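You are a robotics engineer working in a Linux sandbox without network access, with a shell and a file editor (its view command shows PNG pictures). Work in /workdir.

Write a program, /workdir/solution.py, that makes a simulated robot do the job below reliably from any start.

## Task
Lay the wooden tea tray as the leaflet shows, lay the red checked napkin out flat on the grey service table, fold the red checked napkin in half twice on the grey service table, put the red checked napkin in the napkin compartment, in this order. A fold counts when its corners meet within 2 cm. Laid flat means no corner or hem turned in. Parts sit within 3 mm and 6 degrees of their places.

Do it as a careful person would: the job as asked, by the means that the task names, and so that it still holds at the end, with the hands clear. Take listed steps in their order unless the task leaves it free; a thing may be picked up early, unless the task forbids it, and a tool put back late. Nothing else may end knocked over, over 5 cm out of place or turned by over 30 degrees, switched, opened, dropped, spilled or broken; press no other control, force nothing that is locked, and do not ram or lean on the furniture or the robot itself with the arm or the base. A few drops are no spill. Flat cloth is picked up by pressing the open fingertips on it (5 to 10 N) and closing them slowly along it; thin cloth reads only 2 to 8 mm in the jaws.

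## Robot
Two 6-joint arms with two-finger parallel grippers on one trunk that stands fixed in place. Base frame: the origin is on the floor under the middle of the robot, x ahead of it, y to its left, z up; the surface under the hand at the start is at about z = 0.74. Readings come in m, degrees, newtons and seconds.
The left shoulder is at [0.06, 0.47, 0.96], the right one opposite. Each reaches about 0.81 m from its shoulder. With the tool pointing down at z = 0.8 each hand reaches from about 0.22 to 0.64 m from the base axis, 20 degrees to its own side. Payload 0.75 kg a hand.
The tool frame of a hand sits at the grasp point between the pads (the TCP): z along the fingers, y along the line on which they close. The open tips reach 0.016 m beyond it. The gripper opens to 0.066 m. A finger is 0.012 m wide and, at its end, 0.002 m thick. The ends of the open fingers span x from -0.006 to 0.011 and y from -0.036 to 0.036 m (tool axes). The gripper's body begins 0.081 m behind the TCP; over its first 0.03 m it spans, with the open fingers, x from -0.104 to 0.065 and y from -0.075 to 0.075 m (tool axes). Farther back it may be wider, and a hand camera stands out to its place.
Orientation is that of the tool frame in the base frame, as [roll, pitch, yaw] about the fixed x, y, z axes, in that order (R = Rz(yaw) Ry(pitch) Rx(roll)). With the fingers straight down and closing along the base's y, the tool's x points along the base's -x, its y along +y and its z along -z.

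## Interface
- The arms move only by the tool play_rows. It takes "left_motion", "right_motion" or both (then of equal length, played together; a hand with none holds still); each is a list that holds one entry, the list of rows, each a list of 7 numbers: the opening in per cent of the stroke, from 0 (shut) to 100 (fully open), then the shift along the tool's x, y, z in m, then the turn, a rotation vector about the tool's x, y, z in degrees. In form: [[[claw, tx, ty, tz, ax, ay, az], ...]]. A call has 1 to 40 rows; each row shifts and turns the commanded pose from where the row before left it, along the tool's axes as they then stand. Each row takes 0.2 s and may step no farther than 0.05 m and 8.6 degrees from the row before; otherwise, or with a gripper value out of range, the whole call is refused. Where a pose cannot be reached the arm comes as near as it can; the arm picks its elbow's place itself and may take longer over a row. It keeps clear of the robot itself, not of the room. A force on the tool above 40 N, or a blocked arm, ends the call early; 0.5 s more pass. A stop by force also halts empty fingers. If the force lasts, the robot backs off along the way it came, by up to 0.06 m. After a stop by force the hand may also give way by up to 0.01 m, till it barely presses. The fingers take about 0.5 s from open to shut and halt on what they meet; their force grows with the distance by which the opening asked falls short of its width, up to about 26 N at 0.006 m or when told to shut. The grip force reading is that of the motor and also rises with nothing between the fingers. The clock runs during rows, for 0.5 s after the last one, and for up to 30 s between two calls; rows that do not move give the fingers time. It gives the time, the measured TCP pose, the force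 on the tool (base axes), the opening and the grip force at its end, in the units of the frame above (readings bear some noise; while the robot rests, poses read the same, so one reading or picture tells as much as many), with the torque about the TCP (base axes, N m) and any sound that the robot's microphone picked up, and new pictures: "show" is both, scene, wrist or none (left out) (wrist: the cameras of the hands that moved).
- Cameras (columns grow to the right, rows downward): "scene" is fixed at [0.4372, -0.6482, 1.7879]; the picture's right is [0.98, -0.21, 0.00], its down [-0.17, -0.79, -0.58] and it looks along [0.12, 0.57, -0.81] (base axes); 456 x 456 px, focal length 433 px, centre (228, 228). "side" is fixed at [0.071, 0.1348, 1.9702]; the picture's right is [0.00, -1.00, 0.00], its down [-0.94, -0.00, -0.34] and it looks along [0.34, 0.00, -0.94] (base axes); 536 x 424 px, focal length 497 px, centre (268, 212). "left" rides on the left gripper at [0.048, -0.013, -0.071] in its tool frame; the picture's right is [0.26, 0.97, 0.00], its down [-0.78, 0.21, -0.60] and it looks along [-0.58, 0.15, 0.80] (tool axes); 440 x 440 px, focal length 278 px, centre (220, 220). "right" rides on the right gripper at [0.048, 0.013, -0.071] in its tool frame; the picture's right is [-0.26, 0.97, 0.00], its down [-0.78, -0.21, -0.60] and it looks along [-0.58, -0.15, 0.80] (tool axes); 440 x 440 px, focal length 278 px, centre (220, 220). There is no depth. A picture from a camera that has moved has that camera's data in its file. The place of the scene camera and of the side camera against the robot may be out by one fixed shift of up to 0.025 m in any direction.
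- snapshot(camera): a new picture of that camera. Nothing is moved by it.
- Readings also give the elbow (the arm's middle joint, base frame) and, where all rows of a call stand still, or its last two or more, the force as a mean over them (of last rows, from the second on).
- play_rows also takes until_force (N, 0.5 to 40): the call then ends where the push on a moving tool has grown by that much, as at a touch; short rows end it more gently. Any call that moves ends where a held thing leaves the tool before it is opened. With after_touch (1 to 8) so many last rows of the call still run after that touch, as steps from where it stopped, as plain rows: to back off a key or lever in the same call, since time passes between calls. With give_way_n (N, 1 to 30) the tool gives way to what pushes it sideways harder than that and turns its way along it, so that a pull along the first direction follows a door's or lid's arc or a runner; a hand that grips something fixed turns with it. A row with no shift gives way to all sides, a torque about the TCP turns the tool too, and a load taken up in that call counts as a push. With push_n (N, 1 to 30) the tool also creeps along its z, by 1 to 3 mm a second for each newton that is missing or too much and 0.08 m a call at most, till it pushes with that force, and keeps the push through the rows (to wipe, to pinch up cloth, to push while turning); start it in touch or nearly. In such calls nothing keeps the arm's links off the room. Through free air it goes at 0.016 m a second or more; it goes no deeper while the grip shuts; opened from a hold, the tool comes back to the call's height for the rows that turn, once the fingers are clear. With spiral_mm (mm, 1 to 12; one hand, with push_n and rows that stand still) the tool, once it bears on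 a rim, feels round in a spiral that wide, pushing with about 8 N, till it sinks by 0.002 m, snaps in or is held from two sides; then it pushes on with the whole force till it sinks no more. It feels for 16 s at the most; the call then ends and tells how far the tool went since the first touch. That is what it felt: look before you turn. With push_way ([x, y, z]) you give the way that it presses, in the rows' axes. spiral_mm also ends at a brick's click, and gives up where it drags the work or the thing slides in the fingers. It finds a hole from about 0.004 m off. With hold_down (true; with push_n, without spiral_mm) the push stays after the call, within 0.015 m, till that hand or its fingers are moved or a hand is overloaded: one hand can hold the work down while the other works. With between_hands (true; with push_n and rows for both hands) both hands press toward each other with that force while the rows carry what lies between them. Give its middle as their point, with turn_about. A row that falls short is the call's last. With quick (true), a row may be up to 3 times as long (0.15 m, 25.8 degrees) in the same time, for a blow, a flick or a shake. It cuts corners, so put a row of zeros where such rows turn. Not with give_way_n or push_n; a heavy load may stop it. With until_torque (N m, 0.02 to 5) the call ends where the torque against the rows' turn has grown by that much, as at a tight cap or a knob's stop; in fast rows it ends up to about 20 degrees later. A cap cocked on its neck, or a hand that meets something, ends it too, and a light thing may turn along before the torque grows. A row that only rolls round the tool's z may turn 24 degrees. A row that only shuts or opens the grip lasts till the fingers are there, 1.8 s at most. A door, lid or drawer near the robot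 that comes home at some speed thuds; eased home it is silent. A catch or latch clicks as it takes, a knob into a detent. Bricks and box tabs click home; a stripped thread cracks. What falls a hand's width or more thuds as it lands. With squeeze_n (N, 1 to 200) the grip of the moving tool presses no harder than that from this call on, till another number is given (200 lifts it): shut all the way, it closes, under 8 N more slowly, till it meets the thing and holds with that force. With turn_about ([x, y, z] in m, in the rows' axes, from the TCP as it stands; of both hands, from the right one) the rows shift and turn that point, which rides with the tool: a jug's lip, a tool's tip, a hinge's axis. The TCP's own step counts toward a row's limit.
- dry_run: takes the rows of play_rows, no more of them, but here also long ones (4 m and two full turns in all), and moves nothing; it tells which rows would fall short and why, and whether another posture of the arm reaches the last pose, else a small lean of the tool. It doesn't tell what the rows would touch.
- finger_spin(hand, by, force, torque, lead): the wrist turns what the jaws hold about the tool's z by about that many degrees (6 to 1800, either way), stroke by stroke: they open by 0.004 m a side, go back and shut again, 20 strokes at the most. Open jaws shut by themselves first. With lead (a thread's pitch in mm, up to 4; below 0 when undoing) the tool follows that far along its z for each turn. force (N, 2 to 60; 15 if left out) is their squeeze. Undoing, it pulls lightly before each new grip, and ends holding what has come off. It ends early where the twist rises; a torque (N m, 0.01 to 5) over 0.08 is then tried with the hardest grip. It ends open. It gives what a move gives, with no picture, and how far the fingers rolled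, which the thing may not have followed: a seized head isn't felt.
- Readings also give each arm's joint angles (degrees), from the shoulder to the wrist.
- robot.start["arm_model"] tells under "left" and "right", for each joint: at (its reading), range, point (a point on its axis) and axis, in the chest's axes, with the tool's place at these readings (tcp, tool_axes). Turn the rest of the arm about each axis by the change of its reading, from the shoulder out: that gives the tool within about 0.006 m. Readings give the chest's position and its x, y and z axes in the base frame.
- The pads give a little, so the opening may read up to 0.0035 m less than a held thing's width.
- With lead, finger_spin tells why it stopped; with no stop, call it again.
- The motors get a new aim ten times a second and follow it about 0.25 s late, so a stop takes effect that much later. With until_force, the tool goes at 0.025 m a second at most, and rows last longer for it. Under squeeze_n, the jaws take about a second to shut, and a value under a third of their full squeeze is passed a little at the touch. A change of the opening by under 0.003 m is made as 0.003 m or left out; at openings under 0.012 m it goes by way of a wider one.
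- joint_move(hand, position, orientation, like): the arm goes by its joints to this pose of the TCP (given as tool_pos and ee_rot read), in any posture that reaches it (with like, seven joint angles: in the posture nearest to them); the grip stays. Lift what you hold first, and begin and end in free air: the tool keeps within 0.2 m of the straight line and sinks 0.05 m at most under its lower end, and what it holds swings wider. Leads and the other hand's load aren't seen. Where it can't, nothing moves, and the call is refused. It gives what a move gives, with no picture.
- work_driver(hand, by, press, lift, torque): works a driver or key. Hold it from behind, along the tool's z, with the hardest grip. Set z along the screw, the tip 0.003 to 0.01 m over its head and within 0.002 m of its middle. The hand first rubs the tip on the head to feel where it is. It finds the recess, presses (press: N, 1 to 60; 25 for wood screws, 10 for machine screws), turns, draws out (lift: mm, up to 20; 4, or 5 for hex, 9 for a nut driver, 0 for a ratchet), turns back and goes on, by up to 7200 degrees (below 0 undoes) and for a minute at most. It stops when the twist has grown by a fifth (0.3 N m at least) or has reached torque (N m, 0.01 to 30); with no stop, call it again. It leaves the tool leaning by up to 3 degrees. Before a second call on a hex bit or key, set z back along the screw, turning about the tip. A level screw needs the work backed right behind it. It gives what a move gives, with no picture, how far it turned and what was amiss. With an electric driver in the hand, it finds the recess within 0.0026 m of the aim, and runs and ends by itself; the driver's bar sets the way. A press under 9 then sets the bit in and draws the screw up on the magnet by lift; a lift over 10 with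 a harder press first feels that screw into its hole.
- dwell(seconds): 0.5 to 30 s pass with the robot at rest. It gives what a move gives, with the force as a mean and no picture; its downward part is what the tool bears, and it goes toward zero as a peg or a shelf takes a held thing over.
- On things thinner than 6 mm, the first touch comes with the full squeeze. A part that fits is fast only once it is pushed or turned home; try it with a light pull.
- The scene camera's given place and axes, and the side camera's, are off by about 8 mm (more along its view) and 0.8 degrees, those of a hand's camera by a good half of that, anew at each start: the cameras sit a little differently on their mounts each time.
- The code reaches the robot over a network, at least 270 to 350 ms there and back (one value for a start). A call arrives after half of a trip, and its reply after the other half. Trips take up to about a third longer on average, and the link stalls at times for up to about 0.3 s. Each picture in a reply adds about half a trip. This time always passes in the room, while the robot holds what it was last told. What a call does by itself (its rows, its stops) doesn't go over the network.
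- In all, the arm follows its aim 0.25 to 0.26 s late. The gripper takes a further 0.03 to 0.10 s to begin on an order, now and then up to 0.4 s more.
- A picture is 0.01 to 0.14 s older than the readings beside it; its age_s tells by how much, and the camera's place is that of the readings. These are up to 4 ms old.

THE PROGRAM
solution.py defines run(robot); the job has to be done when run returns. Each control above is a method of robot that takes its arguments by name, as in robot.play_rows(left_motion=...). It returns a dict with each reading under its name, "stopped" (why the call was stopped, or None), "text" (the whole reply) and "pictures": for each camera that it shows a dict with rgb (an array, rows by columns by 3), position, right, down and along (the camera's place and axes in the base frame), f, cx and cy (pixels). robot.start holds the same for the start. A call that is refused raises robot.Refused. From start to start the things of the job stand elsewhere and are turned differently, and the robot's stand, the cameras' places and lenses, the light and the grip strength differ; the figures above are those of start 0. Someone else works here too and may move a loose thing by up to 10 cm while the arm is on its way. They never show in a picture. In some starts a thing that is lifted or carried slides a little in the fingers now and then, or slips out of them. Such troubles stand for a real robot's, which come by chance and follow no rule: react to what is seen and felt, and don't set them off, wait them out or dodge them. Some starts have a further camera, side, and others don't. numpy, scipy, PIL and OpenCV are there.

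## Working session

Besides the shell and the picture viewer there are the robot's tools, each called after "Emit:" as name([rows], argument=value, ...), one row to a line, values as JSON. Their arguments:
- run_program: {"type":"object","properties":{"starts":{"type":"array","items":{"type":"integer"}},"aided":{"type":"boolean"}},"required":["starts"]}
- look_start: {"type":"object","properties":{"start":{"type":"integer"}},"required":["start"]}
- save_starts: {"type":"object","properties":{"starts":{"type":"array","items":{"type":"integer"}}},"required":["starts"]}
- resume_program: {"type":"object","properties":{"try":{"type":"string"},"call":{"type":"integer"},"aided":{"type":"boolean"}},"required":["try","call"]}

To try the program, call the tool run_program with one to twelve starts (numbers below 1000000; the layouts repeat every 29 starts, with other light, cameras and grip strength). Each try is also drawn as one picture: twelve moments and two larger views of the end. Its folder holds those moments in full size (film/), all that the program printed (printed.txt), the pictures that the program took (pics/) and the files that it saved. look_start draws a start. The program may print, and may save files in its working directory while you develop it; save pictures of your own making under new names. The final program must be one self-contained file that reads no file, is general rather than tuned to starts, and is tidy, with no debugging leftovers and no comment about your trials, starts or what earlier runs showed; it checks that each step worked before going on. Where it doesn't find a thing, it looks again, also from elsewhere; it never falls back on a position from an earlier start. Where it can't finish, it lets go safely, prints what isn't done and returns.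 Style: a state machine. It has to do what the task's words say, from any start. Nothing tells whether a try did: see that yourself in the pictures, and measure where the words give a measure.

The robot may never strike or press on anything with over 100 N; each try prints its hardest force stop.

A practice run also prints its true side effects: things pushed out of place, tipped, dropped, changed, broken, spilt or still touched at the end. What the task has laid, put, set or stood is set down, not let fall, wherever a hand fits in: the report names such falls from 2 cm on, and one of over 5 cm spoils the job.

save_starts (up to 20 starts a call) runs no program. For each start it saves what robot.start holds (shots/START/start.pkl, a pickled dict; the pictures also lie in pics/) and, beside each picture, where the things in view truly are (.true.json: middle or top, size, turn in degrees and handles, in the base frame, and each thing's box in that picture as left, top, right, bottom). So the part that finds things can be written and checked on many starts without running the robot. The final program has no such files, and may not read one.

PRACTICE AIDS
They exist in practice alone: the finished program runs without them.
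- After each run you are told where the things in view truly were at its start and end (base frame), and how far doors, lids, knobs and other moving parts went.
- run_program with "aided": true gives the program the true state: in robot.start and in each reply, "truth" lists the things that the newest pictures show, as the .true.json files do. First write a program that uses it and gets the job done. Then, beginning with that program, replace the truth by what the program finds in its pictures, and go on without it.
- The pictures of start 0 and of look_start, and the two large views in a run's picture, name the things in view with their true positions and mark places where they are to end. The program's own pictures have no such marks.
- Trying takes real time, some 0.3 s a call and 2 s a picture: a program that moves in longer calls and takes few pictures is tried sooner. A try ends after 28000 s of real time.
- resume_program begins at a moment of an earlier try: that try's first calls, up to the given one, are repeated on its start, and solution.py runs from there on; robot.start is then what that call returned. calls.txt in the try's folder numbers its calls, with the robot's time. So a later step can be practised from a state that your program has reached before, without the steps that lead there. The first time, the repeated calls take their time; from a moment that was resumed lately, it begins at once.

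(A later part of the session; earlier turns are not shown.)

```bash
cd /workdir/dev; cat xr.py xs.py; cat src/a_base.py src/d_arms.py
```

```text
"""napkin experiments: pinches aimed by the middle stripe"""
from xo import *
def stripe_at(view,point,inward,band,z=TABLE_Z+.002):
    """offset of the nearest pale stripe's middle, to the left of `inward`"""
    left=np.cross(UP,inward); a=np.arange(-.024,.0241,.00025); b=np.linspace(*band,9)[:,None,None]
    px=view.project(at_height(point,z)+a[:,None]*left+b*inward); rgb=np.log(view.rgb.astype(np.float32)+4)
    pale=sample(rgb[...,1]-rgb[...,0],px); ok=sample(view.clear,px)>.99
    prof=np.where(ok.any(0),(pale*ok).sum(0)/np.maximum(ok.sum(0),1),np.median(pale))
    k=np.r_[-np.ones(16),np.ones(32),-np.ones(16)]/32; sc=np.convolve(np.pad(prof,32,'edge'),k,'same')[32:-32]; i=20+np.argmax(sc[20:-20])
    return a[i],sc[i]
class X3(X2):
    def aim(s,span,w,bands,sides):
        """per hand: outer edge point on the material midline, strip"""
        E=s.edges(span,w); out={}
        for h in HANDS:
            p,strip=E[h]; inw=-span.outward(h); lo,hi=bands[h]; extra=strip if sides[h][1] else 0
            d,q=(0,1) if MOCK else stripe_at(s.rig.views[h] if h in s.rig.views else s.rig.look(h),p,inw,(lo+extra,hi+extra))
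            out[h]=p+d*np.cross(UP,inw)+.004*sides[h][0],strip,q
        return out
    def seen(s,h,G,inw,band,side):
        if MOCK: return 0
        p=s.rig[h].pose(toe(G.R)); d,q=stripe_at(s.rig.look(h),p,inw,band); return -(d*np.cross(UP,inw)+.004*side)@side
    def fold1(s,x,y,w=.045,shift=0):
        rig=s.rig; C=s.C()[[1,2,0,3]]
        span=Span(None,0,0,(0,8)).through(C[2:].mean(0),C[:2].mean(0)); span.length-=.03; near=heading(span.bearing+90)
        s.run([span.poses(.2)],'pinch',opening=w,step=.045)
        E=s.aim(span,w,dict(left=(.01,.018),right=(.004,.016)),{h:(near,0) for h in HANDS})
        geo=[mm([(E[h][0]-span.end(h))@near]) for h in HANDS]
        span=span.through(E['left'][0]-.006*span.outward('left')+shift*near,E['right'][0]-.012*span.outward('right')+shift*near)
        G={h:span.upright(h) for h in HANDS}; pressed,log=s.land(G,w,6,near); off=[s.seen(h,G[h],-span.outward(h),b,near) for h,b in zip(HANDS,((.004,.012),(-.008,.004)))]
        s.close(G,pressed,dict(left=0,right=0))
        span=span.through(*[rig[h].pose(toe(G[h].R)) for h in HANDS]); s.run([span.poses(.03)],'pinch',opening=0,step=.01)
        print('  F1 geo',*geo,'land',*log,'seen',mm(off),'w',*[round(rig[h].opening*1e4) for h in HANDS])
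        if min(rig[h].opening for h in HANDS)<.0007: raise Trouble('no pinch')
        end=replace(span,centre=np.array([x,y,0]),bearing=90,leans=(2,20)); way=EX
        s.run([replace(span,leans=(4,18)).poses(.17)],'F1 up',step=.025)
        P=s.lay(end,way,((.26,.165),(.21,.145),(.16,.128),(.10,.09),(.04,.037),(0,.012)),tag='F1')
        s.release(P,way); s.say('F1 done')
    def fold2(s,w,far,heel,head,end_at,rolls,push=6,bias=(0,0)):
        rig=s.rig; C=s.C() if not MOCK else np.array([[.295,.22,.74],[.295,-.10,.74],[.295,-.10,.74],[.295,.22,.74]])
        A,B=C[[0,3]].mean(0),C[[1,2]].mean(0); n=unit(level(A-B)); e=np.cross(n,UP); mid=(A+B)/2
        span=s.leaning(Span(None,0,0,(0,20),(True,False)).through(mid+.15*e,mid+.0*e))
        s.run([{'left':span.pose('left',.16).shifted(np.array([.02,.08,0])),'right':span.pose('right',.16).shifted(np.array([0,-.06,0]))}],'pinch2',opening=w[0],step=.04)
        E=s.aim(span,w[0],dict(left=(.012,.026),right=(.011,.02)),dict(left=(n,0),right=(n,1))); strip=E['right'][1]
        geo=[mm([(E[h][0]-mid)@n]) for h in HANDS]
        span=s.leaning(span.through(E['left'][0]-far*e+bias[0]*n,E['right'][0]+(strip+heel)*e+bias[1]*n))
        G={h:span.upright(h) for h in HANDS}; pressed,log=s.land(G,w[0],push,n,.002)
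        off=[s.seen('left',G['left'],-e,(.006,.02),n),s.seen('right',G['right'],e,(.011-heel,.02-heel),n)]; along=[(rig[h].pose(toe(G[h].R))-span.end(h))@e for h in HANDS]
        s.close(G,pressed,dict(left=0,right=0)); s.r.snapshot(camera='right')
        new=span.through(*[rig[h].pose(toe(G[h].R)) for h in HANDS]); sh=[(new.end(h)-span.end(h))@n for h in HANDS]; span=new
        s.run([span.poses(.03)],'pinch2',opening=0,step=.01,show=True)
        print('  F2 strip',mm([strip]),'leans',span.leans,'geo',*geo,'land',*log,'seen',mm(off),'along',mm(along),'shut',mm(sh),'w',*[round(rig[h].opening*1e4) for h in HANDS])
        if min(rig[h].opening for h in HANDS)<.0007: raise Trouble('no pinch')
        way=heading(head); end=replace(span,centre=np.array([*end_at,0]),bearing=head-90); prof=((.215,.158),(.17,.138),(.13,.118),(.085,.08),(.035,.035),(0,.012))
        top=end.centre-.215*way
        s.run([span.poses(.18)]+[replace(span,centre=span.centre+f*(level(top-span.centre)),bearing=span.bearing+f*(end.bearing-span.bearing)).poses(.18) for f in(.25,.5,.75)],'F2 up',step=.025)
        for k,roll in enumerate(rolls):
            if k: s.relift(end,way)
            P=s.lay(end,way,prof,roll,'F2'+'!'*(k==0)); s.say('F2 lay%d'%k,end.bearing)
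        s.release(P,way); s.run([{'left':PARKED['left'],'right':viewpoint(rig['right'],at_height(end.centre-.07*way,TABLE_Z),.22,0,0)}],'F2 off',step=.045,opening=FULL_OPENING,rest=1,show=True)
        s.say('F2 done',end.bearing); return end,head
    def carry(s,cl,head,pin,drop=.002,push=7,z=.045,out=.009,trail=.11):
        rig=s.rig; h='right'; s.r.tag='take'; box=s.tray(COMPARTMENT)
        n=-heading(head); c=at_height(cl.centre+.07*n,TABLE_Z); f=wrap(head+90)
        try: reach=Cloth([rig.views[h]],c,.16,TABLE_Z+.006).edge(c,-n,.015)[0]
        except Trouble: reach=.075; print('  spine hidden')
        edge=c-n*reach; print('  spine',mm([reach]))
        w=pin+out; inner=at_height(edge+pin*n,TABLE_Z+.003); make=lambda l:standing_on(inner-w/2*n,facing(f,l)).turned(turn(-np.degrees(drop/w)*np.cross(UP,n)),inner)
        l=next((l for l in sorted(range(-44,45,2),key=abs) if all(fine(h,P) for P in(make(l),make(l).raised(.04),make(l).shifted(.02*n)))),None)
        if l is None: raise Trouble('no reach for take')
        G=make(l); rig.travel(h,G.raised(.05),opening=w,rest=1,show=True); pressed,log=s.land({h:G},w,push,n,1); s.close([h],pressed,{h:0},{h:n}); w0=rig[h].opening; s.say('C shut',head-90)
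        p=at_height(rig[h].pose(TIP),TABLE_Z); one=lambda q,z,t,l=0:{h:tilted(h,at_height(q,TABLE_Z+z),facing(t+90,l))}
        s.run([one(p-.008*n,.03,head,l)],'take',opening=0,step=.008,rest=1); print('  take lean',l,log,'w',round(w0*1e4),round(rig[h].opening*1e4)); s.say('C lift',head-90)
        if rig[h].opening<.0007: raise Trouble('no hold')
        E=box-(.088-pin)*Y; p=p-.008*n; K=[]; t=head; l0=l
        for q,zz in((box+.19*Y,z),(box+.07*Y,z),(box-.02*Y,z-.005),(E,.018)):
            m=int(norm(level(q-p))/.02)+1; d=level(q-p)/m; z0=K and zl or .03
            for i in range(m):
                t+=np.degrees(np.sin(np.radians(bearing(d)-t))*norm(d)/trail); p=p+d; l*=.8; zl=z0+(zz-z0)*(i+1)/m; K.append(one(p,zl,t,l))
            if len(K)==m: first=m
        s.run(K[:first],'carry',step=.025); s.say('C turn',t-90); s.run(K[first:],'carry',step=.025,rest=1); s.say('C low',180)
        P=K[-1][h]; rig.grip([h],.022,2); s.run([{h:P.shifted(-pin*.7*Y).raised(u)} for u in(.022,.12)],'carry',step=.012)
        s.r.tag='C done'; rig.travel(h,viewpoint(rig[h],box,.28,0,0),opening=FULL_OPENING,rest=1,show=True); s.say('C done',180); print('  in box',mm((s.N()['centre']-box)[:2]),'t %.0f'%t)
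"""napkin experiments: near-hand roll, carry by the open edge"""
from xr import *
def bez(a,ta,b,tb,n=40):
    d=norm(level(b-a))/3; t=np.linspace(0,1,n)[:,None]; P=[a,a+d*heading(ta),b-d*heading(tb),b]
    return (1-t)**3*P[0]+3*t*(1-t)**2*P[1]+3*t*t*(1-t)*P[2]+t**3*P[3],unit((1-t)**2*(P[1]-P[0])+2*t*(1-t)*(P[2]-P[1])+t*t*(P[3]-P[2]))
class X4(X3):
    def say(s,tag,u=None,cam='scene'):
        s.r.tag=tag
        if cam: s.r.snapshot(camera=cam)
        C=s.C()
        if norm(C[0]-C[1])>.2 and tag.startswith('F1'): return X3.say(s,tag,u,None)
        P=C@spin(90-(u if u is not None else 90)).T; d=np.linalg.norm(C[:,None]-C,axis=2)
        print('%-9s 0-3 %-7s 1-2 %-7s 2-3 %-7s max %d'%(tag,mm((P[0]-P[3])[:2]),mm((P[1]-P[2])[:2]),mm((P[2]-P[3])[:2]),round(d.max()*1000)),'Z',mm(C[:,2]-.74),'top',round(s.N()['top_z']*1000-740),'w',*[round(s.rig[h].opening*1e4) for h in HANDS if s.rig[h].opening<.02])
    def rolled(s,span,h,z,want):
        P=span.upright(h,z); ax=heading(span.bearing)
        for r in sorted(range(-60,61),key=lambda r:abs(r-want)):
            Q=P.turned(turn(r*ax),span.end(h,z))
            if within_reach(h,Q) and plat(Q)>.014 and abs(joints_of(h,Q)[5])<150 and joints_of(h,Q)[4]>24: return Q
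        print('  NOREACH',h,span.centre,z); return X3.rolled(s,span,h,z,want)
    def lay(s,end,way,prof,roll=(0,0),tag='lay'):
        sg=np.sign(np.cross(heading(end.bearing),-UP)@-way)
        K=[{h:s.rolled(replace(end,centre=end.centre-d*way),h,z,sg*r*min(1,i/3)) for h,r in zip(HANDS,roll)} for i,(d,z) in enumerate(prof)]
        s.run([{h:K[0][h].raised(.012) for h in HANDS},K[0]],tag,step=.025,rest=1)
        if tag.endswith('!'): s.say('hang',end.bearing); print('  rolls',*[[round(np.degrees(np.arcsin(k[h].R[2,1]))) for k in K] for h in HANDS])
        s.run(K[1:],tag,step=.02,rest=1); return K[-1]
    def carry2(s,end,head,c,pin,drop=.002,push=7,z=.045,out=.009,trail=.10):
        rig=s.rig; h='right'; s.r.tag='take'; box=s.tray(COMPARTMENT)
        C=s.C(); v=-heading(head); n=heading(head-90); f=wrap(head+180)
        p0=at_height(C.mean(0)-c*v,TABLE_Z) if not MOCK else end.centre+(.16-c)*v-.08*n+TABLE_Z*UP
        w=pin+out
        def make(edge,l):
            inner=at_height(edge+pin*n,TABLE_Z+.003); return standing_on(inner-w/2*n,facing(f,l)).turned(turn(-np.degrees(drop/w)*np.cross(UP,n)),inner)
        l=next((l for l in range(6,45,2) if all(fine(h,P) for P in(make(p0,l),make(p0,l).raised(.055),make(p0,l).shifted(.02*n)))),None)
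        if l is None: raise Trouble('no reach for take')
        rig.travel(h,make(p0,l).raised(.055),opening=FULL_OPENING,rest=1,show=True)
        try: reach=Cloth([rig.views[h]],p0,.12,TABLE_Z+.003).edge(p0,-n,.012)[0]
        except Trouble: reach=.005; print('  edge hidden')
        edge=p0-reach*n; G=make(edge,l); rig.go(h,G.raised(.03),opening=w)
        pressed,log=s.land({h:G},w,push,n,1); s.r.snapshot(camera=h); s.close([h],pressed,{h:0},{h:n}); w0=rig[h].opening; s.say('C shut',head-90,h)
        p=at_height(rig[h].pose(TIP),TABLE_Z); one=lambda q,z,t,l=0:{h:tilted(h,at_height(q,TABLE_Z+z),facing(t,l))}
        s.run([one(p-.008*n,.03,f,l)],'take',opening=0,step=.008,rest=1); print('  take lean',l,'reach',mm([reach]),log,'w',round(w0*1e4),round(rig[h].opening*1e4)); s.say('C lift',head-90)
        if rig[h].opening<.0007: raise Trouble('no hold')
        phi=np.degrees(np.arctan2(.08-c,.08-pin/2)); t0=head+90+phi; t1=270+phi*.65; p=p-.008*n
        E=at_height(box+spin(t1-phi-270)@np.array([.08-c-.005,-(.09-pin)-.008,0]),TABLE_Z)
        B,T=bez(p-trail*heading(t0),t0,E-trail*heading(t1),t1,16); Q=B+trail*T; K=[]
        for i,(q,t) in enumerate(zip(Q,T)):
            left=norm(level(E-q)); zz=min(.03+.008*i,z,.018+left*.35); K.append(one(q,zz,f+wrap(bearing(t)-t0),l*(.5+.5*.8**i)))
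        k=int(np.argmax(Q[:,1]<box[1]+.15))
        s.run(K[1:k+1],'carry',step=.025); s.say('C turn',head-90+wrap(bearing(T[k])-t0)); s.run(K[k+1:],'carry',step=.025,rest=1); u=t1-phi-180; s.say('C low',u)
        P=K[-1][h]; rig.grip([h],.022,2); s.run([{h:P.shifted(-pin*.7*heading(u)).raised(a)} for a in(.022,.12)],'carry',step=.012)
        s.r.tag='C done'; rig.travel(h,viewpoint(rig[h],box,.28,0,0),opening=FULL_OPENING,rest=1,show=True); s.say('C done',u); print('  in box',mm((s.N()['centre']-box)[:2]))
"""Lays the tea tray, folds the napkin twice and puts it in its compartment.

Lengths are in metres and angles in degrees, in the robot's base frame unless said otherwise.
"""
from collections import Counter
from dataclasses import dataclass, field, replace
from itertools import product

import cv2
import numpy as np
from scipy import ndimage
from scipy.optimize import least_squares
from scipy.spatial.transform import Rotation

HANDS = ("left", "right")
OTHER = dict(zip(HANDS, reversed(HANDS)))
UP = np.array([0.0, 0.0, 1.0])
TABLE_Z = 0.74


class Trouble(Exception):
    """A step did not work out; the state machine decides what follows."""


# ---------------------------------------------------------------- geometry

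def turn(vector):
    return Rotation.from_rotvec(vector, degrees=True).as_matrix()


def turn_vector(matrix):
    return Rotation.from_matrix(matrix).as_rotvec(degrees=True)


def spin(angle):
    return turn(angle * UP)


def norm(vector):
    return float(np.linalg.norm(vector))


def unit(vector):
    return vector / np.maximum(np.linalg.norm(vector, axis=-1, keepdims=True), 1e-12)


def wrap(angle, period=360.0):
    return (angle + period / 2) % period - period / 2


def bearing(vector):
    return float(np.degrees(np.arctan2(vector[1], vector[0])))


def heading(angle):
    a = np.radians(angle)
    return np.stack([np.cos(a), np.sin(a), 0 * a], -1)


def at_height(point, z):
    return np.array([point[0], point[1], z])


def level(vector):
    return at_height(vector, 0.0)


def tilt_between(a, b):
    """The shortest turn that takes direction a to direction b, as a rotation vector."""
    axis = np.cross(a, b)
    return unit(axis) * np.degrees(np.arctan2(norm(axis), a @ b))


@dataclass
class Pose:
    p: np.ndarray
    R: np.ndarray = field(default_factory=lambda: np.eye(3))

    def __matmul__(self, other):
        return Pose(self.p + self.R @ other.p, self.R @ other.R)

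    def __call__(self, points):
        return self.p + np.asarray(points) @ self.R.T

    def inverse(self):
        return Pose(-self.R.T @ self.p, self.R.T)

    def shifted(self, by):
        return Pose(self.p + by, self.R)

    def raised(self, by):
        return self.shifted(by * UP)

    def turned(self, R, about):
        return Pose(about + R @ (self.p - about), R @ self.R)


def upright(pose):
    return Pose(pose.p, spin(bearing(pose.R[:, 0])))


# ---------------------------------------------------------------- the arms

UPPER_ARM, FOREARM, HAND_LENGTH = 0.3059, 0.3, 0.2
SHOULDERS = {"left": np.array([0.06, 0.47, 0.96]), "right": np.array([0.06, -0.47, 0.96])}
DOWN = np.diag([-1.0, 1.0, -1.0])
TRAVEL_HEIGHT = TABLE_Z + 0.135
PARKED = {"left": Pose(np.array([0.32, 0.42, 0.96]), DOWN), "right": Pose(np.array([0.30, -0.40, 0.96]), DOWN)}
ROW_LIMITS = (0.0495, 8.5)
TOOL_IN_WRIST = np.array([[0.0, 0.0, 1.0], [0.0, 1.0, 0.0], [-1.0, 0.0, 0.0]])


def joints_of(hand, pose):
    """Waist, upper arm elevation, elbow bend, forearm roll, wrist pitch and wrist roll for a tool pose."""
    wrist = pose.p - HAND_LENGTH * pose.R[:, 2] - SHOULDERS[hand]
    span = min(norm(wrist), UPPER_ARM + FOREARM - 1e-4)
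    elevation = np.degrees(np.arcsin(unit(wrist)[2])
                           + np.arccos((UPPER_ARM ** 2 + span ** 2 - FOREARM ** 2) / (2 * UPPER_ARM * span)))
    bend = np.degrees(np.arccos((span ** 2 - UPPER_ARM ** 2 - FOREARM ** 2) / (2 * UPPER_ARM * FOREARM)))
    forearm = spin(bearing(wrist)) @ turn([0, bend - elevation, 0])
    wrist_angles = Rotation.from_matrix(forearm.T @ pose.R @ TOOL_IN_WRIST.T).as_euler("XYX", degrees=True)
    return np.r_[bearing(wrist), elevation, bend, wrist_angles]


def pose_of(hand, joints):
    waist, elevation, bend = joints[:3]
    upper = spin(waist) @ turn([0, -elevation, 0])
    forearm = upper @ turn([0, bend, 0])
    R = forearm @ Rotation.from_euler("XYX", joints[3:], degrees=True).as_matrix() @ TOOL_IN_WRIST
    return Pose(SHOULDERS[hand] + UPPER_ARM * upper[:, 0] + FOREARM * forearm[:, 0] + HAND_LENGTH * R[:, 2], R)


def within_reach(hand, pose):
    """Whether the arm takes this pose with some room left in every joint."""
    waist, elevation, bend, roll, pitch, wrist_roll = joints_of(hand, pose)
    return (abs(waist) < 110 and 12 < elevation < 125 and 27 < bend < 150
            and abs(roll) < 100 and 18 < pitch < 119 and abs(wrist_roll) < 165)


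def joint_lag(joints, direction):
    """How far the command has to lead the joints against sag and friction, by the way each last moved."""
    lever = np.cos(np.radians(joints[1]))
    friction = np.array([0.1, 0.39 + 0.55 * lever, 0.34, 0.15, 0.17, 0.1])
    return np.array([0, lever, 0, 0, 0, 0]) + friction * direction


def hand_axes(hand, point, lean=0.0, roll=0.0):
    """Fingers down, leaning away from the shoulder towards a point, rolled about their own axis."""
    return spin(bearing(point - SHOULDERS[hand])) @ turn([0, -lean, 0]) @ spin(roll) @ DOWN


def between(hand, start, end, share):
    """A pose on the straight way between two; wide turns go the way round that the wrist allows."""
    point, change = start.p + share * (end.p - start.p), turn_vector(end.R @ start.R.T)
    first, last = joints_of(hand, start), joints_of(hand, end)
    if norm(change) > 60 or abs(last[5] - first[5]) > 120:
        return Pose(point, pose_of(hand, first + share * (last - first)).R)
    return Pose(point, turn(share * change) @ start.R)


def fine_enough(poses, step, angle):
    return all(norm(b.p - a.p) <= step and norm(turn_vector(b.R @ a.R.T)) <= angle for a, b in zip(poses, poses[1:]))


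class Arm:
    """One arm: its latest readings, its calibration and the state of its joints' friction."""

    def __init__(self, hand, start):
        self.hand = hand
        self.offsets, self.shift = np.zeros(6), np.zeros(3)
        self.direction = np.zeros(6)
        self.claw = FULL_OPENING
        self.read(start)
        given = self.reading.inverse() @ View(start["pictures"][hand]).camera
        self.given_mount = self.mount = Pose(given.p, turn(turn_vector(given.R)))

    def read(self, reply):
        angles = Rotation.from_euler("xyz", reply[self.hand + "_ee_rot"], degrees=True)
        self.reading = Pose(np.array(reply[self.hand + "_tool_pos"], float), angles.as_matrix())
        self.opening = reply[self.hand + "_grip_width"]
        self.squeeze = reply[self.hand + "_finger_force"]
        self.force = np.array(reply[self.hand + "_wrist_force"], float)

    def pose_at(self, joints):
        return pose_of(self.hand, joints + self.offsets).shifted(self.shift)

    @property
    def pose(self):
        return self.pose_at(joints_of(self.hand, self.reading))

    def view(self, picture):
        view = View(picture, self.pose @ self.mount)
        hide_fingers(view, self.pose, self.opening)
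        return view

    def rows(self, poses, opening):
        """The rows that take the tool through these true poses, and the joints' direction after each."""
        joints, direction = joints_of(self.hand, self.reading), self.direction
        command = pose_of(self.hand, joints + joint_lag(joints, direction))
        rows, directions = [], []
        for pose in poses:
            wanted = joints_of(self.hand, pose.shifted(-self.shift)) - self.offsets
            direction, joints = np.clip(direction + (wanted - joints) / 0.06, -1, 1), wanted
            following = pose_of(self.hand, joints + joint_lag(joints, direction))
            step, command = command.inverse() @ following, following
            rows.append([100 * opening / FULL_OPENING, *step.p, *turn_vector(step.R)])
            directions.append(direction)
        return np.round(rows, 6), directions


class Rig:
    """The two arms and the calls that move them. Poses are true poses of the tool, by hand."""

    def __init__(self, robot):
        self.robot = robot
        self.arms = {hand: Arm(hand, robot.start) for hand in HANDS}
        self.views = {}

    def __getitem__(self, hand):
        return self.arms[hand]

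    def play(self, rows, show=False, **options):
        """Plays rows by hand; gives the reason if the call was stopped."""
        motions = {hand + "_motion": [np.asarray(rows[hand], float).tolist()] for hand in rows}
        reply = self.robot.play_rows(**motions, show="wrist" if show else "none", **options)
        for arm in self.arms.values():
            arm.read(reply)
        for hand in rows:
            self[hand].claw = rows[hand][-1][0] / 100 * FULL_OPENING
        self.views = {hand: self[hand].view(picture) for hand, picture in reply["pictures"].items()}
        return reply["stopped"]

    def plan_rows(self, paths, opening, step, rest, pace):
        poses = {hand: [self[hand].pose] for hand in paths}
        for leg in zip(*paths.values()):
            count = 1
            while True:
                legs = {hand: [between(hand, poses[hand][-1], end, share) for share in np.linspace(0, 1, count + 1)]
                        for hand, end in zip(paths, leg)}
                if count > 120 or all(fine_enough(part, pace * step, pace * 7) for part in legs.values()):
                    break
                count += 1 + count // 4
            for hand in paths:
                poses[hand] += legs[hand][1:]
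        return {hand: self[hand].rows(route[1:] + rest * route[-1:], self[hand].claw if opening is None else opening)
                for hand, route in poses.items()}

    def follow(self, paths, opening=None, step=0.03, rest=0, show=False, **options):
        """Takes the hands through their lists of poses in step with each other."""
        for pace in (1.0, 0.75, 0.5):
            plans = self.plan_rows(paths, opening, step, rest, pace)
            steps = np.concatenate([rows for rows, _ in plans.values()])[:, 1:].reshape(-1, 2, 3)
            if np.all(np.linalg.norm(steps, axis=2) < ROW_LIMITS):
                break
        total = len(steps) // len(paths)
        for part in np.array_split(np.arange(total), -(-total // 40)):
            stopped = self.play({hand: plans[hand][0][part] for hand in paths}, show and part[-1] == total - 1, **options)
            for hand in paths:
                self[hand].direction = plans[hand][1][part[-1]]
            if stopped:
                return stopped
        return None

    def go(self, hand, *poses, **options):
        return self.follow({hand: poses}, **options)

    def travel(self, hand, pose, **options):
        """Goes to a pose by a way that is high enough to pass over all that stands on the table."""
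        ends = (self[hand].pose, pose)
        if norm(level(pose.p - ends[0].p)) > 0.02 or norm(turn_vector(pose.R @ ends[0].R.T)) > 10:
            ends = [end.raised(max(TRAVEL_HEIGHT - end.p[2], 0.0)) for end in ends]
        stops = [stop for stop, same in zip(ends, (self[hand].pose, pose)) if stop.p[2] > same.p[2] + 0.002]
        stopped = self.go(hand, *stops, pose, step=0.04, **options)
        if stopped:
            raise Trouble(f"the {hand} hand was stopped on its way: {stopped}")

    def park(self, hand):
        if norm(self[hand].pose.p - PARKED[hand].p) > 0.03:
            self.travel(hand, PARKED[hand], opening=FULL_OPENING)

    def settle(self, goals, within=0.001, tries=5, **options):
        """Repeats a move until the readings agree with the goals."""
        for _ in range(tries):
            away = {hand: [goal] for hand, goal in goals.items() if norm(self[hand].pose.p - goal.p) > within
                    or norm(turn_vector(self[hand].pose.R @ goal.R.T)) > 500 * within}
            if not away or self.follow(away, rest=1, **options):
                return

    def grip(self, hands, opening, rows=3, **options):
        """Opens or shuts the fingers evenly over so many rows, with the hands at rest."""
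        ramps = {hand: np.linspace(self[hand].claw, opening, rows + 1)[1:] for hand in hands}
        return self.play({hand: [[100 * width / FULL_OPENING] + 6 * [0] for width in ramp]
                          for hand, ramp in ramps.items()}, **options)

    def look(self, hand):
        return self[hand].view(self.robot.snapshot(camera=hand)["pictures"][hand])
```

```bash
cd /workdir/dev; cat src/y_job.py src/e_tray.py; cat p.sh; sh p.sh 029
```

```text
# ---------------------------------------------------------------- the job as a state machine

HOME = {"left": Pose(np.array([0.33, 0.40, 1.08]), turn([0, 15, 0]) @ DOWN),
        "right": Pose(np.array([0.30, -0.33, 1.05]), turn([0, 12, 0]) @ DOWN)}
TRAY_VIEWS = {"right": [(0.28, 0, 60), (0.22, 20, 20), (0.22, 0, -25), (0.28, 0, -70)],
              "left": [(0.36, 35, -60), (0.42, 20, 0), (0.34, 35, 60), (0.30, 40, 125)]}
TRAY_SEARCH = ((0.45, -0.25), (0.45, -0.45), (0.45, -0.05))


def survey_tray(rig):
    """Finds the tray, and with it the true places of the hand cameras and the arms' joint offsets."""
    survey, mounts = Survey(rig), {hand: [] for hand in HANDS}

    def sight(hand, near, span):
        arm = rig[hand]
        mounts[hand].append(locate_camera(rig.views[hand].picture, arm.given_mount, FULL_OPENING))
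        arm.mount = max(mounts[hand], key=lambda found: found[1])[0]
        view = arm.view(rig.views[hand].picture)
        fit = fit_tray(view, spot_tray(view, near, span))
        if fit.support > 0.8 and fit.seen > 0.3:
            survey.note(hand, view, fit, 0 if survey.marks else survey.new_mark(fit.pose))
            survey.calibrate()

    rig.follow({hand: [HOME[hand]] for hand in HANDS}, opening=FULL_OPENING, step=0.04, rest=1, show=True)
    sight("right", at_height(TRAY_SEARCH[0], TABLE_Z), 0.25)
    for spot in TRAY_SEARCH:
        if not survey.marks:
            rig.travel("right", viewpoint(rig["right"], at_height(spot, TABLE_Z), 0.34), rest=1, show=True)
            sight("right", at_height(spot, TABLE_Z), 0.25)
    if not survey.marks:
        raise Trouble("the tray is not in sight")
    for hand, views in TRAY_VIEWS.items():
        for distance, lean, roll in views:
            pose = viewpoint(rig[hand], survey.marks[0]([0.05, 0, 0.01]), distance, lean, roll)
            if pose:
                rig.travel(hand, pose, rest=1, show=True)
                sight(hand, survey.marks[0].p, 0.08)
        rig.go(hand, rig[hand].pose.raised(0.04), PARKED[hand], step=0.04)
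    if min(sum(seen[0] == hand for seen in survey.sightings) for hand in HANDS) < 2:
        raise Trouble("too few clear pictures of the tray")
    return survey


class Job:
    """Each state is a method that does one step, checks it, and names the state that follows."""

    def __init__(self, robot):
        self.rig = Rig(robot)
        self.waiter = None
        self.corrections = Counter()

    @property
    def part(self):
        return next((part for part in (POT, INFUSER, FILLED_POT, LID, CUP) if part not in self.waiter.laid), None)

    def find_tray(self):
        self.waiter = Waiter(survey_tray(self.rig))
        self.rig.robot.note(cal={h:(self.rig[h].offsets,self.rig[h].shift,self.rig[h].mount.p,self.rig[h].mount.R) for h in HANDS},tray=(self.waiter.room.tray.p,self.waiter.room.tray.R))  # DEV
        return "find_parts"

    def find_parts(self):
        self.rig.robot.tag='survey parts'  # DEV
        missing = self.waiter.search(part for part in PARTS if part not in self.waiter.laid)
        if self.part in missing:
            raise Trouble(f"the {self.part.name} is not in sight")
        return "next_part"

    def next_part(self):
        if self.part is None:
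            return "finish"
        if self.part is FILLED_POT:
            parts = self.waiter.room.parts
            parts[FILLED_POT] = parts.pop(POT, None) or parts[FILLED_POT]
            parts.pop(INFUSER, None)
            return "check_part"
        if self.part not in self.waiter.room.parts:
            return "find_parts"
        near_right = norm(level(self.waiter.room.parts[self.part].p - SHOULDERS["right"])) < 0.64
        return "place_part" if near_right else "hand_over"

    def hand_over(self):
        self.rig.park("right")
        self.waiter.hand_over(self.part)
        return "place_part"

    def place_part(self):
        self.rig.park("left")
        self.waiter.move("right", self.part, self.waiter.place_of(self.part), precise=True)
        return "check_part"

    def check_part(self):
        part = self.part
        miss = self.waiter.miss_of(part)
        if miss > (1.0 if part in (INFUSER, LID) else 0.5 + 0.04 * self.corrections[part]):
            self.corrections[part] += 1
            if self.corrections[part] <= 8:
                return "nudge_pot" if part is FILLED_POT or (part is POT and miss < 3.5) else "place_part"
            print(f"The {part.name} is not quite in its place.")
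        self.waiter.laid.append(part)
        return "next_part"

    def nudge_pot(self):
        self.waiter.nudge_pot(self.part)
        return "check_part"

    def finish(self):
        for hand in HANDS:
            self.rig.park(hand)
        tray=self.waiter.survey.calibrate(); self.rig.robot.note(cal2={h:(self.rig[h].offsets,self.rig[h].shift,self.rig[h].mount.p,self.rig[h].mount.R) for h in HANDS},tray2=(tray.p,tray.R)); print('recal',len(self.waiter.survey.sightings),len(self.waiter.survey.marks))  # DEV
        return "done"

    def let_go(self):
        """Opens both hands where they are and lifts them clear."""
        for hand in HANDS:
            arm = self.rig[hand]
            if arm.pose.p[2] < TRAVEL_HEIGHT:
                self.rig.grip([hand], min(max(arm.claw, arm.opening + 0.016), FULL_OPENING), 2)
                self.rig.go(hand, Pose(at_height(arm.pose.p, TRAVEL_HEIGHT), arm.pose.R), step=0.015)


AFTER_TROUBLE = {"hand_over": "find_parts", "place_part": "find_parts", "nudge_pot": "check_part"}


def run(robot):
    job, state, troubles = Job(robot), "find_tray", Counter()
    while state != "done":
        print('STATE',state,'t %.0f'%robot.last['time'],'n',robot.n)  # DEV
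        try:
            state = getattr(job, state)()
        except (Trouble, robot.Refused) as trouble:
            print(f"{state}: {trouble}")
            job.let_go()
            troubles[state] += 1
            if troubles[state] > 5:
                print(f"Not done: the job stops at the step {state}.")
                state = "done" if state == "finish" else "finish"
            else:
                state = AFTER_TROUBLE.get(state, state)


# ---------------------------------------------------------------- the tray, and calibration on it

TRAY_HALF, TRAY_HEIGHT, TRAY_FLOOR, MAT_TOP = (0.176, 0.123), 0.026, 0.006, 0.008
LARGE_MAT, SMALL_MAT = np.array([0.103, -0.036, MAT_TOP]), np.array([0.103, 0.074, MAT_TOP])
MAT_RADII = (0.046, 0.031)
COMPARTMENT, COMPARTMENT_HALF = np.array([-0.069, 0.0, TRAY_FLOOR]), (0.1, 0.116)


class Plan:
    """A grid on a level plane onto which pictures are laid flat; rows run along x, columns along y."""

    def __init__(self, low, high, cell, z=TABLE_Z):
        self.low, self.cell = at_height(low, z), cell
        counts = np.round((np.array(high[:2]) - low[:2]) / cell).astype(int)
        self.points = self.at(np.moveaxis(np.indices(counts), 0, -1))

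    def at(self, cells):
        cells = np.asarray(cells, float)
        return self.low + self.cell * np.concatenate([cells, 0 * cells[..., :1]], -1)

    def cells(self, points):
        return (np.asarray(points) - self.low)[..., :2] / self.cell

    def laid(self, view, image):
        return sample(image, view.project(self.points)).astype(np.float32)


def tray_outline(pose, view):
    eye = pose.inverse()(view.camera.p)
    outline = (ring(MAT_RADII[0], MAT_TOP, -1, GREEN, LARGE_MAT) + ring(MAT_RADII[1], MAT_TOP, -1, GREEN, SMALL_MAT, 40))
    for axis in (0, 1):
        for side in (1, -1):
            out, half_side = side * np.eye(3)[axis], TRAY_HALF[1 - axis] * np.eye(3)[1 - axis]
            middle = out * TRAY_HALF[axis] + UP * (0.0 if eye @ out > TRAY_HALF[axis] else TRAY_HEIGHT)
            outline += segment(middle - half_side, middle + half_side, out, -1, WARM, 30)
    return outline


def spot_tray(view, near, span, yaws=range(-180, 180, 5)):
    """The tray's rough pose in one picture: two green discs on a wooden oblong."""
    plan = Plan(near[:2] - span - 0.22, near[:2] + span + 0.22, 0.005, TABLE_Z + MAT_TOP)
    green = plan.laid(view, np.clip(view.channels[GREEN] / 0.3, -1, 1) * view.clear)
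    local = Plan(np.array([-0.22, -0.22]), np.array([0.225, 0.225]), plan.cell).points * [1, 1, 0]
    best = (-np.inf, None)
    for yaw in yaws:
        points = local @ spin(yaw)
        on_mat = sum(np.linalg.norm((points - mat)[..., :2], axis=-1) < radius
                     for mat, radius in zip((LARGE_MAT, SMALL_MAT), MAT_RADII))
        beyond = np.max(np.abs(points[..., :2]) - TRAY_HALF, -1)
        pattern = 5.0 * on_mat - 1.0 * (beyond < 0) + 1.0 * (np.abs(beyond - 0.0125) < 0.0125)
        match = cv2.matchTemplate(green, pattern.astype(np.float32), cv2.TM_CCORR)
        cell = np.unravel_index(np.argmax(match), match.shape)
        if match[cell] > best[0]:
            best = match[cell], Pose(at_height(plan.at(cell) + 0.22, TABLE_Z), spin(yaw))
    return best[1]


def fit_tray(view, start, reaches=(16, 12, 8, 6, 4, 3, 2)):
    return fit_outline(view, lambda pose: tray_outline(pose, view), start, [0.015] * 3 + [4] * 3, reaches)


class Survey:
    """Sightings of things at rest, and the calibration of the arms that explains them all. Mark 0 is the tray."""

    def __init__(self, rig):
        self.rig, self.marks, self.sightings = rig, [], []

    def new_mark(self, pose):
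        self.marks.append(upright(Pose(at_height(pose.p, TABLE_Z), pose.R)))
        return len(self.marks) - 1

    def note(self, hand, view, fit, mark):
        self.sightings.append((hand, joints_of(hand, self.rig[hand].reading), view, fit, mark))

    def calibrate(self):
        """Finds the joint offsets of the arms and the places of the marks; gives the tray's pose."""
        rig, spread = self.rig, np.array([1.0, 1.0, 1.0, 3.0, 2.0, 2.0, 0.006, 0.006, 0.006])
        usual = np.array([[0.3, 0.1, 0.8], [0.5, 0.15, 0.8], [0.3, 0.45, 0.8], [0.5, 0.4, 0.8]])
        usual = [(hand, point, joints_of(hand, Pose(point, DOWN)))
                 for hand, side in zip(HANDS, (1, -1)) for point in usual * [1, side, 1]]

        def applied(x):
            for hand, values in zip(HANDS, x[:18].reshape(2, 9) * spread):
                rig[hand].offsets, rig[hand].shift = values[:6], values[6:]
            marks = [mark.shifted(level(0.01 * move)) for mark, move in zip(self.marks, x[19:].reshape(-1, 2))]
            return [Pose(marks[0].p, spin(x[18]) @ marks[0].R)] + marks[1:]

        def misses(x):
            marks, found = applied(x), [x[:18], 0.1 * x[18:]]
            for hand, joints, view, fit, mark in self.sightings:
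                view.camera = rig[hand].pose_at(joints) @ rig[hand].mount
                miss = np.sum((view.project(marks[mark](fit.points)) - fit.edges) * fit.normal, 1)
                found.append(miss * (5 if mark else 10) / np.sqrt(len(miss)))
            return np.concatenate(found + [(rig[hand].pose_at(joints).p - point) / 0.006 for hand, point, joints in usual])

        known = [np.r_[rig[hand].offsets, rig[hand].shift] / spread for hand in HANDS]
        self.marks = applied(least_squares(misses, np.concatenate(known + [np.zeros(1 + 2 * len(self.marks))]), max_nfev=6).x)
        return self.marks[0]


def aimed_at(arm, target, distance, lean, roll):
    """The tool pose that shows a point above the fingers in the hand's picture."""
    axes = hand_axes(arm.hand, target, lean, roll)
    pose = Pose(target - axes @ arm.mount(distance * unit(np.array([0.0, -0.27, 1.0]))), axes)
    return pose.raised(max(TABLE_Z + 0.135 - pose.p[2], 0.0))


def viewpoint(arm, target, distance, lean=0, roll=0):
    """The same, leaning as much more as the arm's reach demands; None if that doesn't help."""
    poses = (aimed_at(arm, target, distance, tried, roll) for tried in range(lean, 70, 3))
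    return next((pose for pose in poses if within_reach(arm.hand, pose)), None)
sh /workdir/dev/o.sh "$@" -e '  F1 geo' | sed 's/ top [0-9]*//; s/0-3 //; s/ 1-2 / | /; s/ 2-3 / | /; s/ w *$//' | awk '/^F1 done/{sub(/ w .*/,"")} {print}'
== 8
bias 0 spread 0.04 pin 0.034
F1 done -4,8 | -3,7
 F2 strip 16 land 1,0 seen 6,0 along 3,0 shut 2,0 w 43 44 len 146
hang -11,-4 | -2,9 | 24,-14 max 36 Z 11,20,10,23 w 39 34
 ! F2 42 ["right handan: row 4 (row 4: the arm would meet the robot's body; short by 0"]
F2 done 9,-9 | -7,1 | 17,-17 max 24 Z 1,2,1,1
C lift 8,-9 | -14,4 | 16,-17 max 23 Z 1,2,1,2 w 32
C low 15,-8 | -18,0 | 5,-21 max 31 Z 7,7,7,8 w 29
C done 15,-9 | -17,-2 | 6,-21 max 30 Z 7,7,7,8
 in box 0,1 t 268
== 9
bias 0.003 spread 0.04 pin 0.034
F1 done -5,6 | -1,7
 F2 strip 16 land 0,1 seen 4,1 along 0,0 shut -1,2 w 20 36 len 141
hang 0,-6 | 0,1 | 21,1 max 24 Z 6,13,7,7 w 20 32
F2 done -7,-13 | -4,1 | 2,-4 max 15 Z 1,4,3,2
C lift -7,-13 | -8,2 | 2,-4 max 15 Z 1,4,2,1 w 72
C low 1,-10 | -16,1 | -3,1 max 24 Z 7,10,9,8 w 24
C done 0,-10 | -11,0 | -2,1 max 17 Z 7,10,9,8
 in box -3,8 t 268
== 15
bias 0.006 spread 0.04 pin 0.034
F1 done -5,7 | -1,7
 F2 strip 14 land -2,1 seen 7,-2 along 1,2 shut -2,1 w 22 35 len 144
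hang 0,-3 | 8,-9 | 14,-16 max 34 Z 8,16,6,8 w 22 32
F2 done -5,-10 | -5,-5 | 5,-29 max 34 Z 1,1,1,1
C lift -6,-10 | -7,-3 | -1,-29 max 33 Z 1,1,1,1 w 32
C low 1,-10 | -11,0 | -6,-27 max 32 Z 7,7,7,8 w 29
C done 1,-11 | -8,-1 | -3,-28 max 31 Z 7,7,7,8
 in box 2,1 t 268
== 17
bias 0 spread 0 pin 0.026
F1 done -4,7 | -1,7
 F2 strip 16 land 2,0 seen 2,-1 along -2,-1 shut 1,0 w 76 36 len 142
hang 0,0 | -3,13 | 38,-11 max 40 Z 16,24,15,13 w 67 25
F2 done -11,-15 | -7,11 | 7,-37 max 38 Z 1,2,1,1
C lift -11,-15 | -5,11 | 3,-37 max 37 Z 1,2,1,1 w 22
C low -14,-11 | -4,6 | -6,-29 max 31 Z 7,14,17,7 w 22
C done -14,-11 | -1,5 | -6,-29 max 31 Z 7,14,17,7
 in box 2,-8 t 268
== 21
bias 0.003 spread 0 pin 0.026
F1 done -6,4 | -1,4
 F2 strip 14 land -1,1 seen 4,-1 along 2,2 shut -3,0 w 16 43 len 143
hang -1,-3 | 4,-8 | 24,17 max 32 Z 7,15,12,9 w 16 35
F2 done -6,-15 | 0,-8 | 4,-4 max 16 Z 1,3,3,2
C lift -5,-17 | 0,-7 | 3,-4 max 18 Z 1,4,3,2 w 24
C low -3,-11 | 2,-4 | 0,3 max 14 Z 7,9,9,8 w 24
C done -3,-11 | 2,-4 | 0,3 max 14 Z 7,9,9,8
 in box -4,2 t 268
== 25
bias 0.006 spread 0 pin 0.026
F1 done -6,7 | -1,7
 F2 strip 16 land -2,1 seen 6,-1 along -1,1 shut -2,3 w 54 48 len 140
hang 2,-13 | 14,-6 | 6,-13 max 29 Z 10,20,10,10 w 48 45
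F2 done -4,-16 | -6,-4 | 8,-28 max 32 Z 1,1,1,1
C lift -6,-15 | -17,0 | 2,-28 max 32 Z 1,1,1,1 w 27
C low 2,-16 | -16,-2 | 0,-29 max 35 Z 7,7,7,8 w 27
C done 1,-16 | -14,-3 | 1,-29 max 35 Z 7,7,7,8
 in box -10,-1 t 268
== 37
bias 0 spread 0.055 pin 0.034
F1 done -5,7 | -2,6
 F2 strip 15 land 0,2 seen 2,-1 along -1,0 shut -1,4 w 51 42 len 141
hang -1,-3 | -2,-8 | 37,10 max 40 Z 8,17,9,7 w 16 38
 ! F2 37 ["right handan: row 3 (row 3: the arm would meet the robot's body; short by 0"]
F2 done -10,-15 | -5,-10 | 2,-2 max 18 Z 1,3,1,1
C lift -11,-16 | -9,-9 | 1,-1 max 19 Z 1,3,2,1 w 29
C low -13,-12 | -15,-9 | 2,11 max 28 Z 7,10,9,7 w 29
C done -14,-13 | -1,-3 | 5,11 max 31 Z 7,9,7,7
 in box -4,4 t 268
== 38
bias 0.003 spread 0.055 pin 0.034
F1 done -7,6 | -3,5
 F2 strip 14 land 0,1 seen 4,-2 along 1,2 shut -1,0 w 60 52 len 138
hang -12,-12 | -1,-2 | 14,-15 max 30 Z 10,26,10,10 w 24 22
F2 done -8,-20 | -11,-3 | 7,-22 max 25 Z 1,2,1,1
C lift -7,-20 | -19,-3 | 8,-21 max 26 Z 1,2,1,1 w 28
C low -1,-15 | -27,1 | 7,-20 max 28 Z 7,8,7,8 w 28
C done 0,-16 | -25,-1 | 8,-21 max 28 Z 7,8,7,8
 in box 5,3 t 268
== 44
bias 0.006 spread 0.055 pin 0.034
F1 done -5,6 | -3,5
 F2 strip 14 land 1,1 seen 8,-2 along 0,0 shut 0,0 w 27 32 len 142
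hang 0,-1 | 4,-12 | 14,-13 max 33 Z 5,18,4,7 w 16 30
F2 done -4,-11 | -15,-10 | 6,-32 max 43 Z 1,1,1,1
C lift -3,-11 | -13,-10 | 0,-32 max 44 Z 1,1,1,1 w 24
C low 0,-9 | -10,-4 | -11,-22 max 37 Z 7,25,19,8 w 24
C done -1,-9 | -8,0 | -12,-22 max 35 Z 7,26,16,8
 in box 4,-1 t 268
== 46
bias 0 spread 0.04 pin 0.026
F1 done -5,7 | -2,6
 F2 strip 14 land -1,1 seen 1,-1 along 0,0 shut -2,0 w 65 19 len 143
hang 1,-7 | 19,-2 | 7,21 max 41 Z 10,29,28,12 w 16 19
F2 done -20,-23 | 18,2 | -2,13 max 52 Z 1,2,1,1
C lift -20,-23 | 18,2 | -1,13 max 53 Z 1,2,1,1 w 85
C low -22,-18 | 4,2 | 6,9 max 43 Z 7,9,7,7 w 21
C done -26,-21 | 3,1 | 8,10 max 49 Z 7,8,7,7
 in box -14,1 t 268
== 50
bias 0.003 spread 0.04 pin 0.026
F1 done -5,6 | -1,6
 F2 strip 14 land -1,1 seen 4,0 along 1,0 shut -3,3 w 62 0 len 141
lib.Trouble: no pinch
== 54
bias 0.006 spread 0.04 pin 0.026
F1 done -5,6 | -1,6
 ! pinch2 11 []
 F2 strip 15 land 1,4 seen 11,4 along 1,3 shut 0,4 w 21 34 len 136
hang -1,1 | 5,1 | 13,-13 max 24 Z 11,18,10,12 w 21 29
F2 done -7,-7 | -3,2 | 3,-32 max 32 Z 1,2,1,1
C lift -5,-8 | -6,2 | 2,-31 max 31 Z 1,2,1,1 w 18
C low -1,-4 | -11,-1 | -9,-15 max 34 Z 7,29,30,7 w 21
C done -2,-4 | -11,-3 | -9,-13 max 34 Z 7,30,29,7
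 in box 11,7 t 268
```

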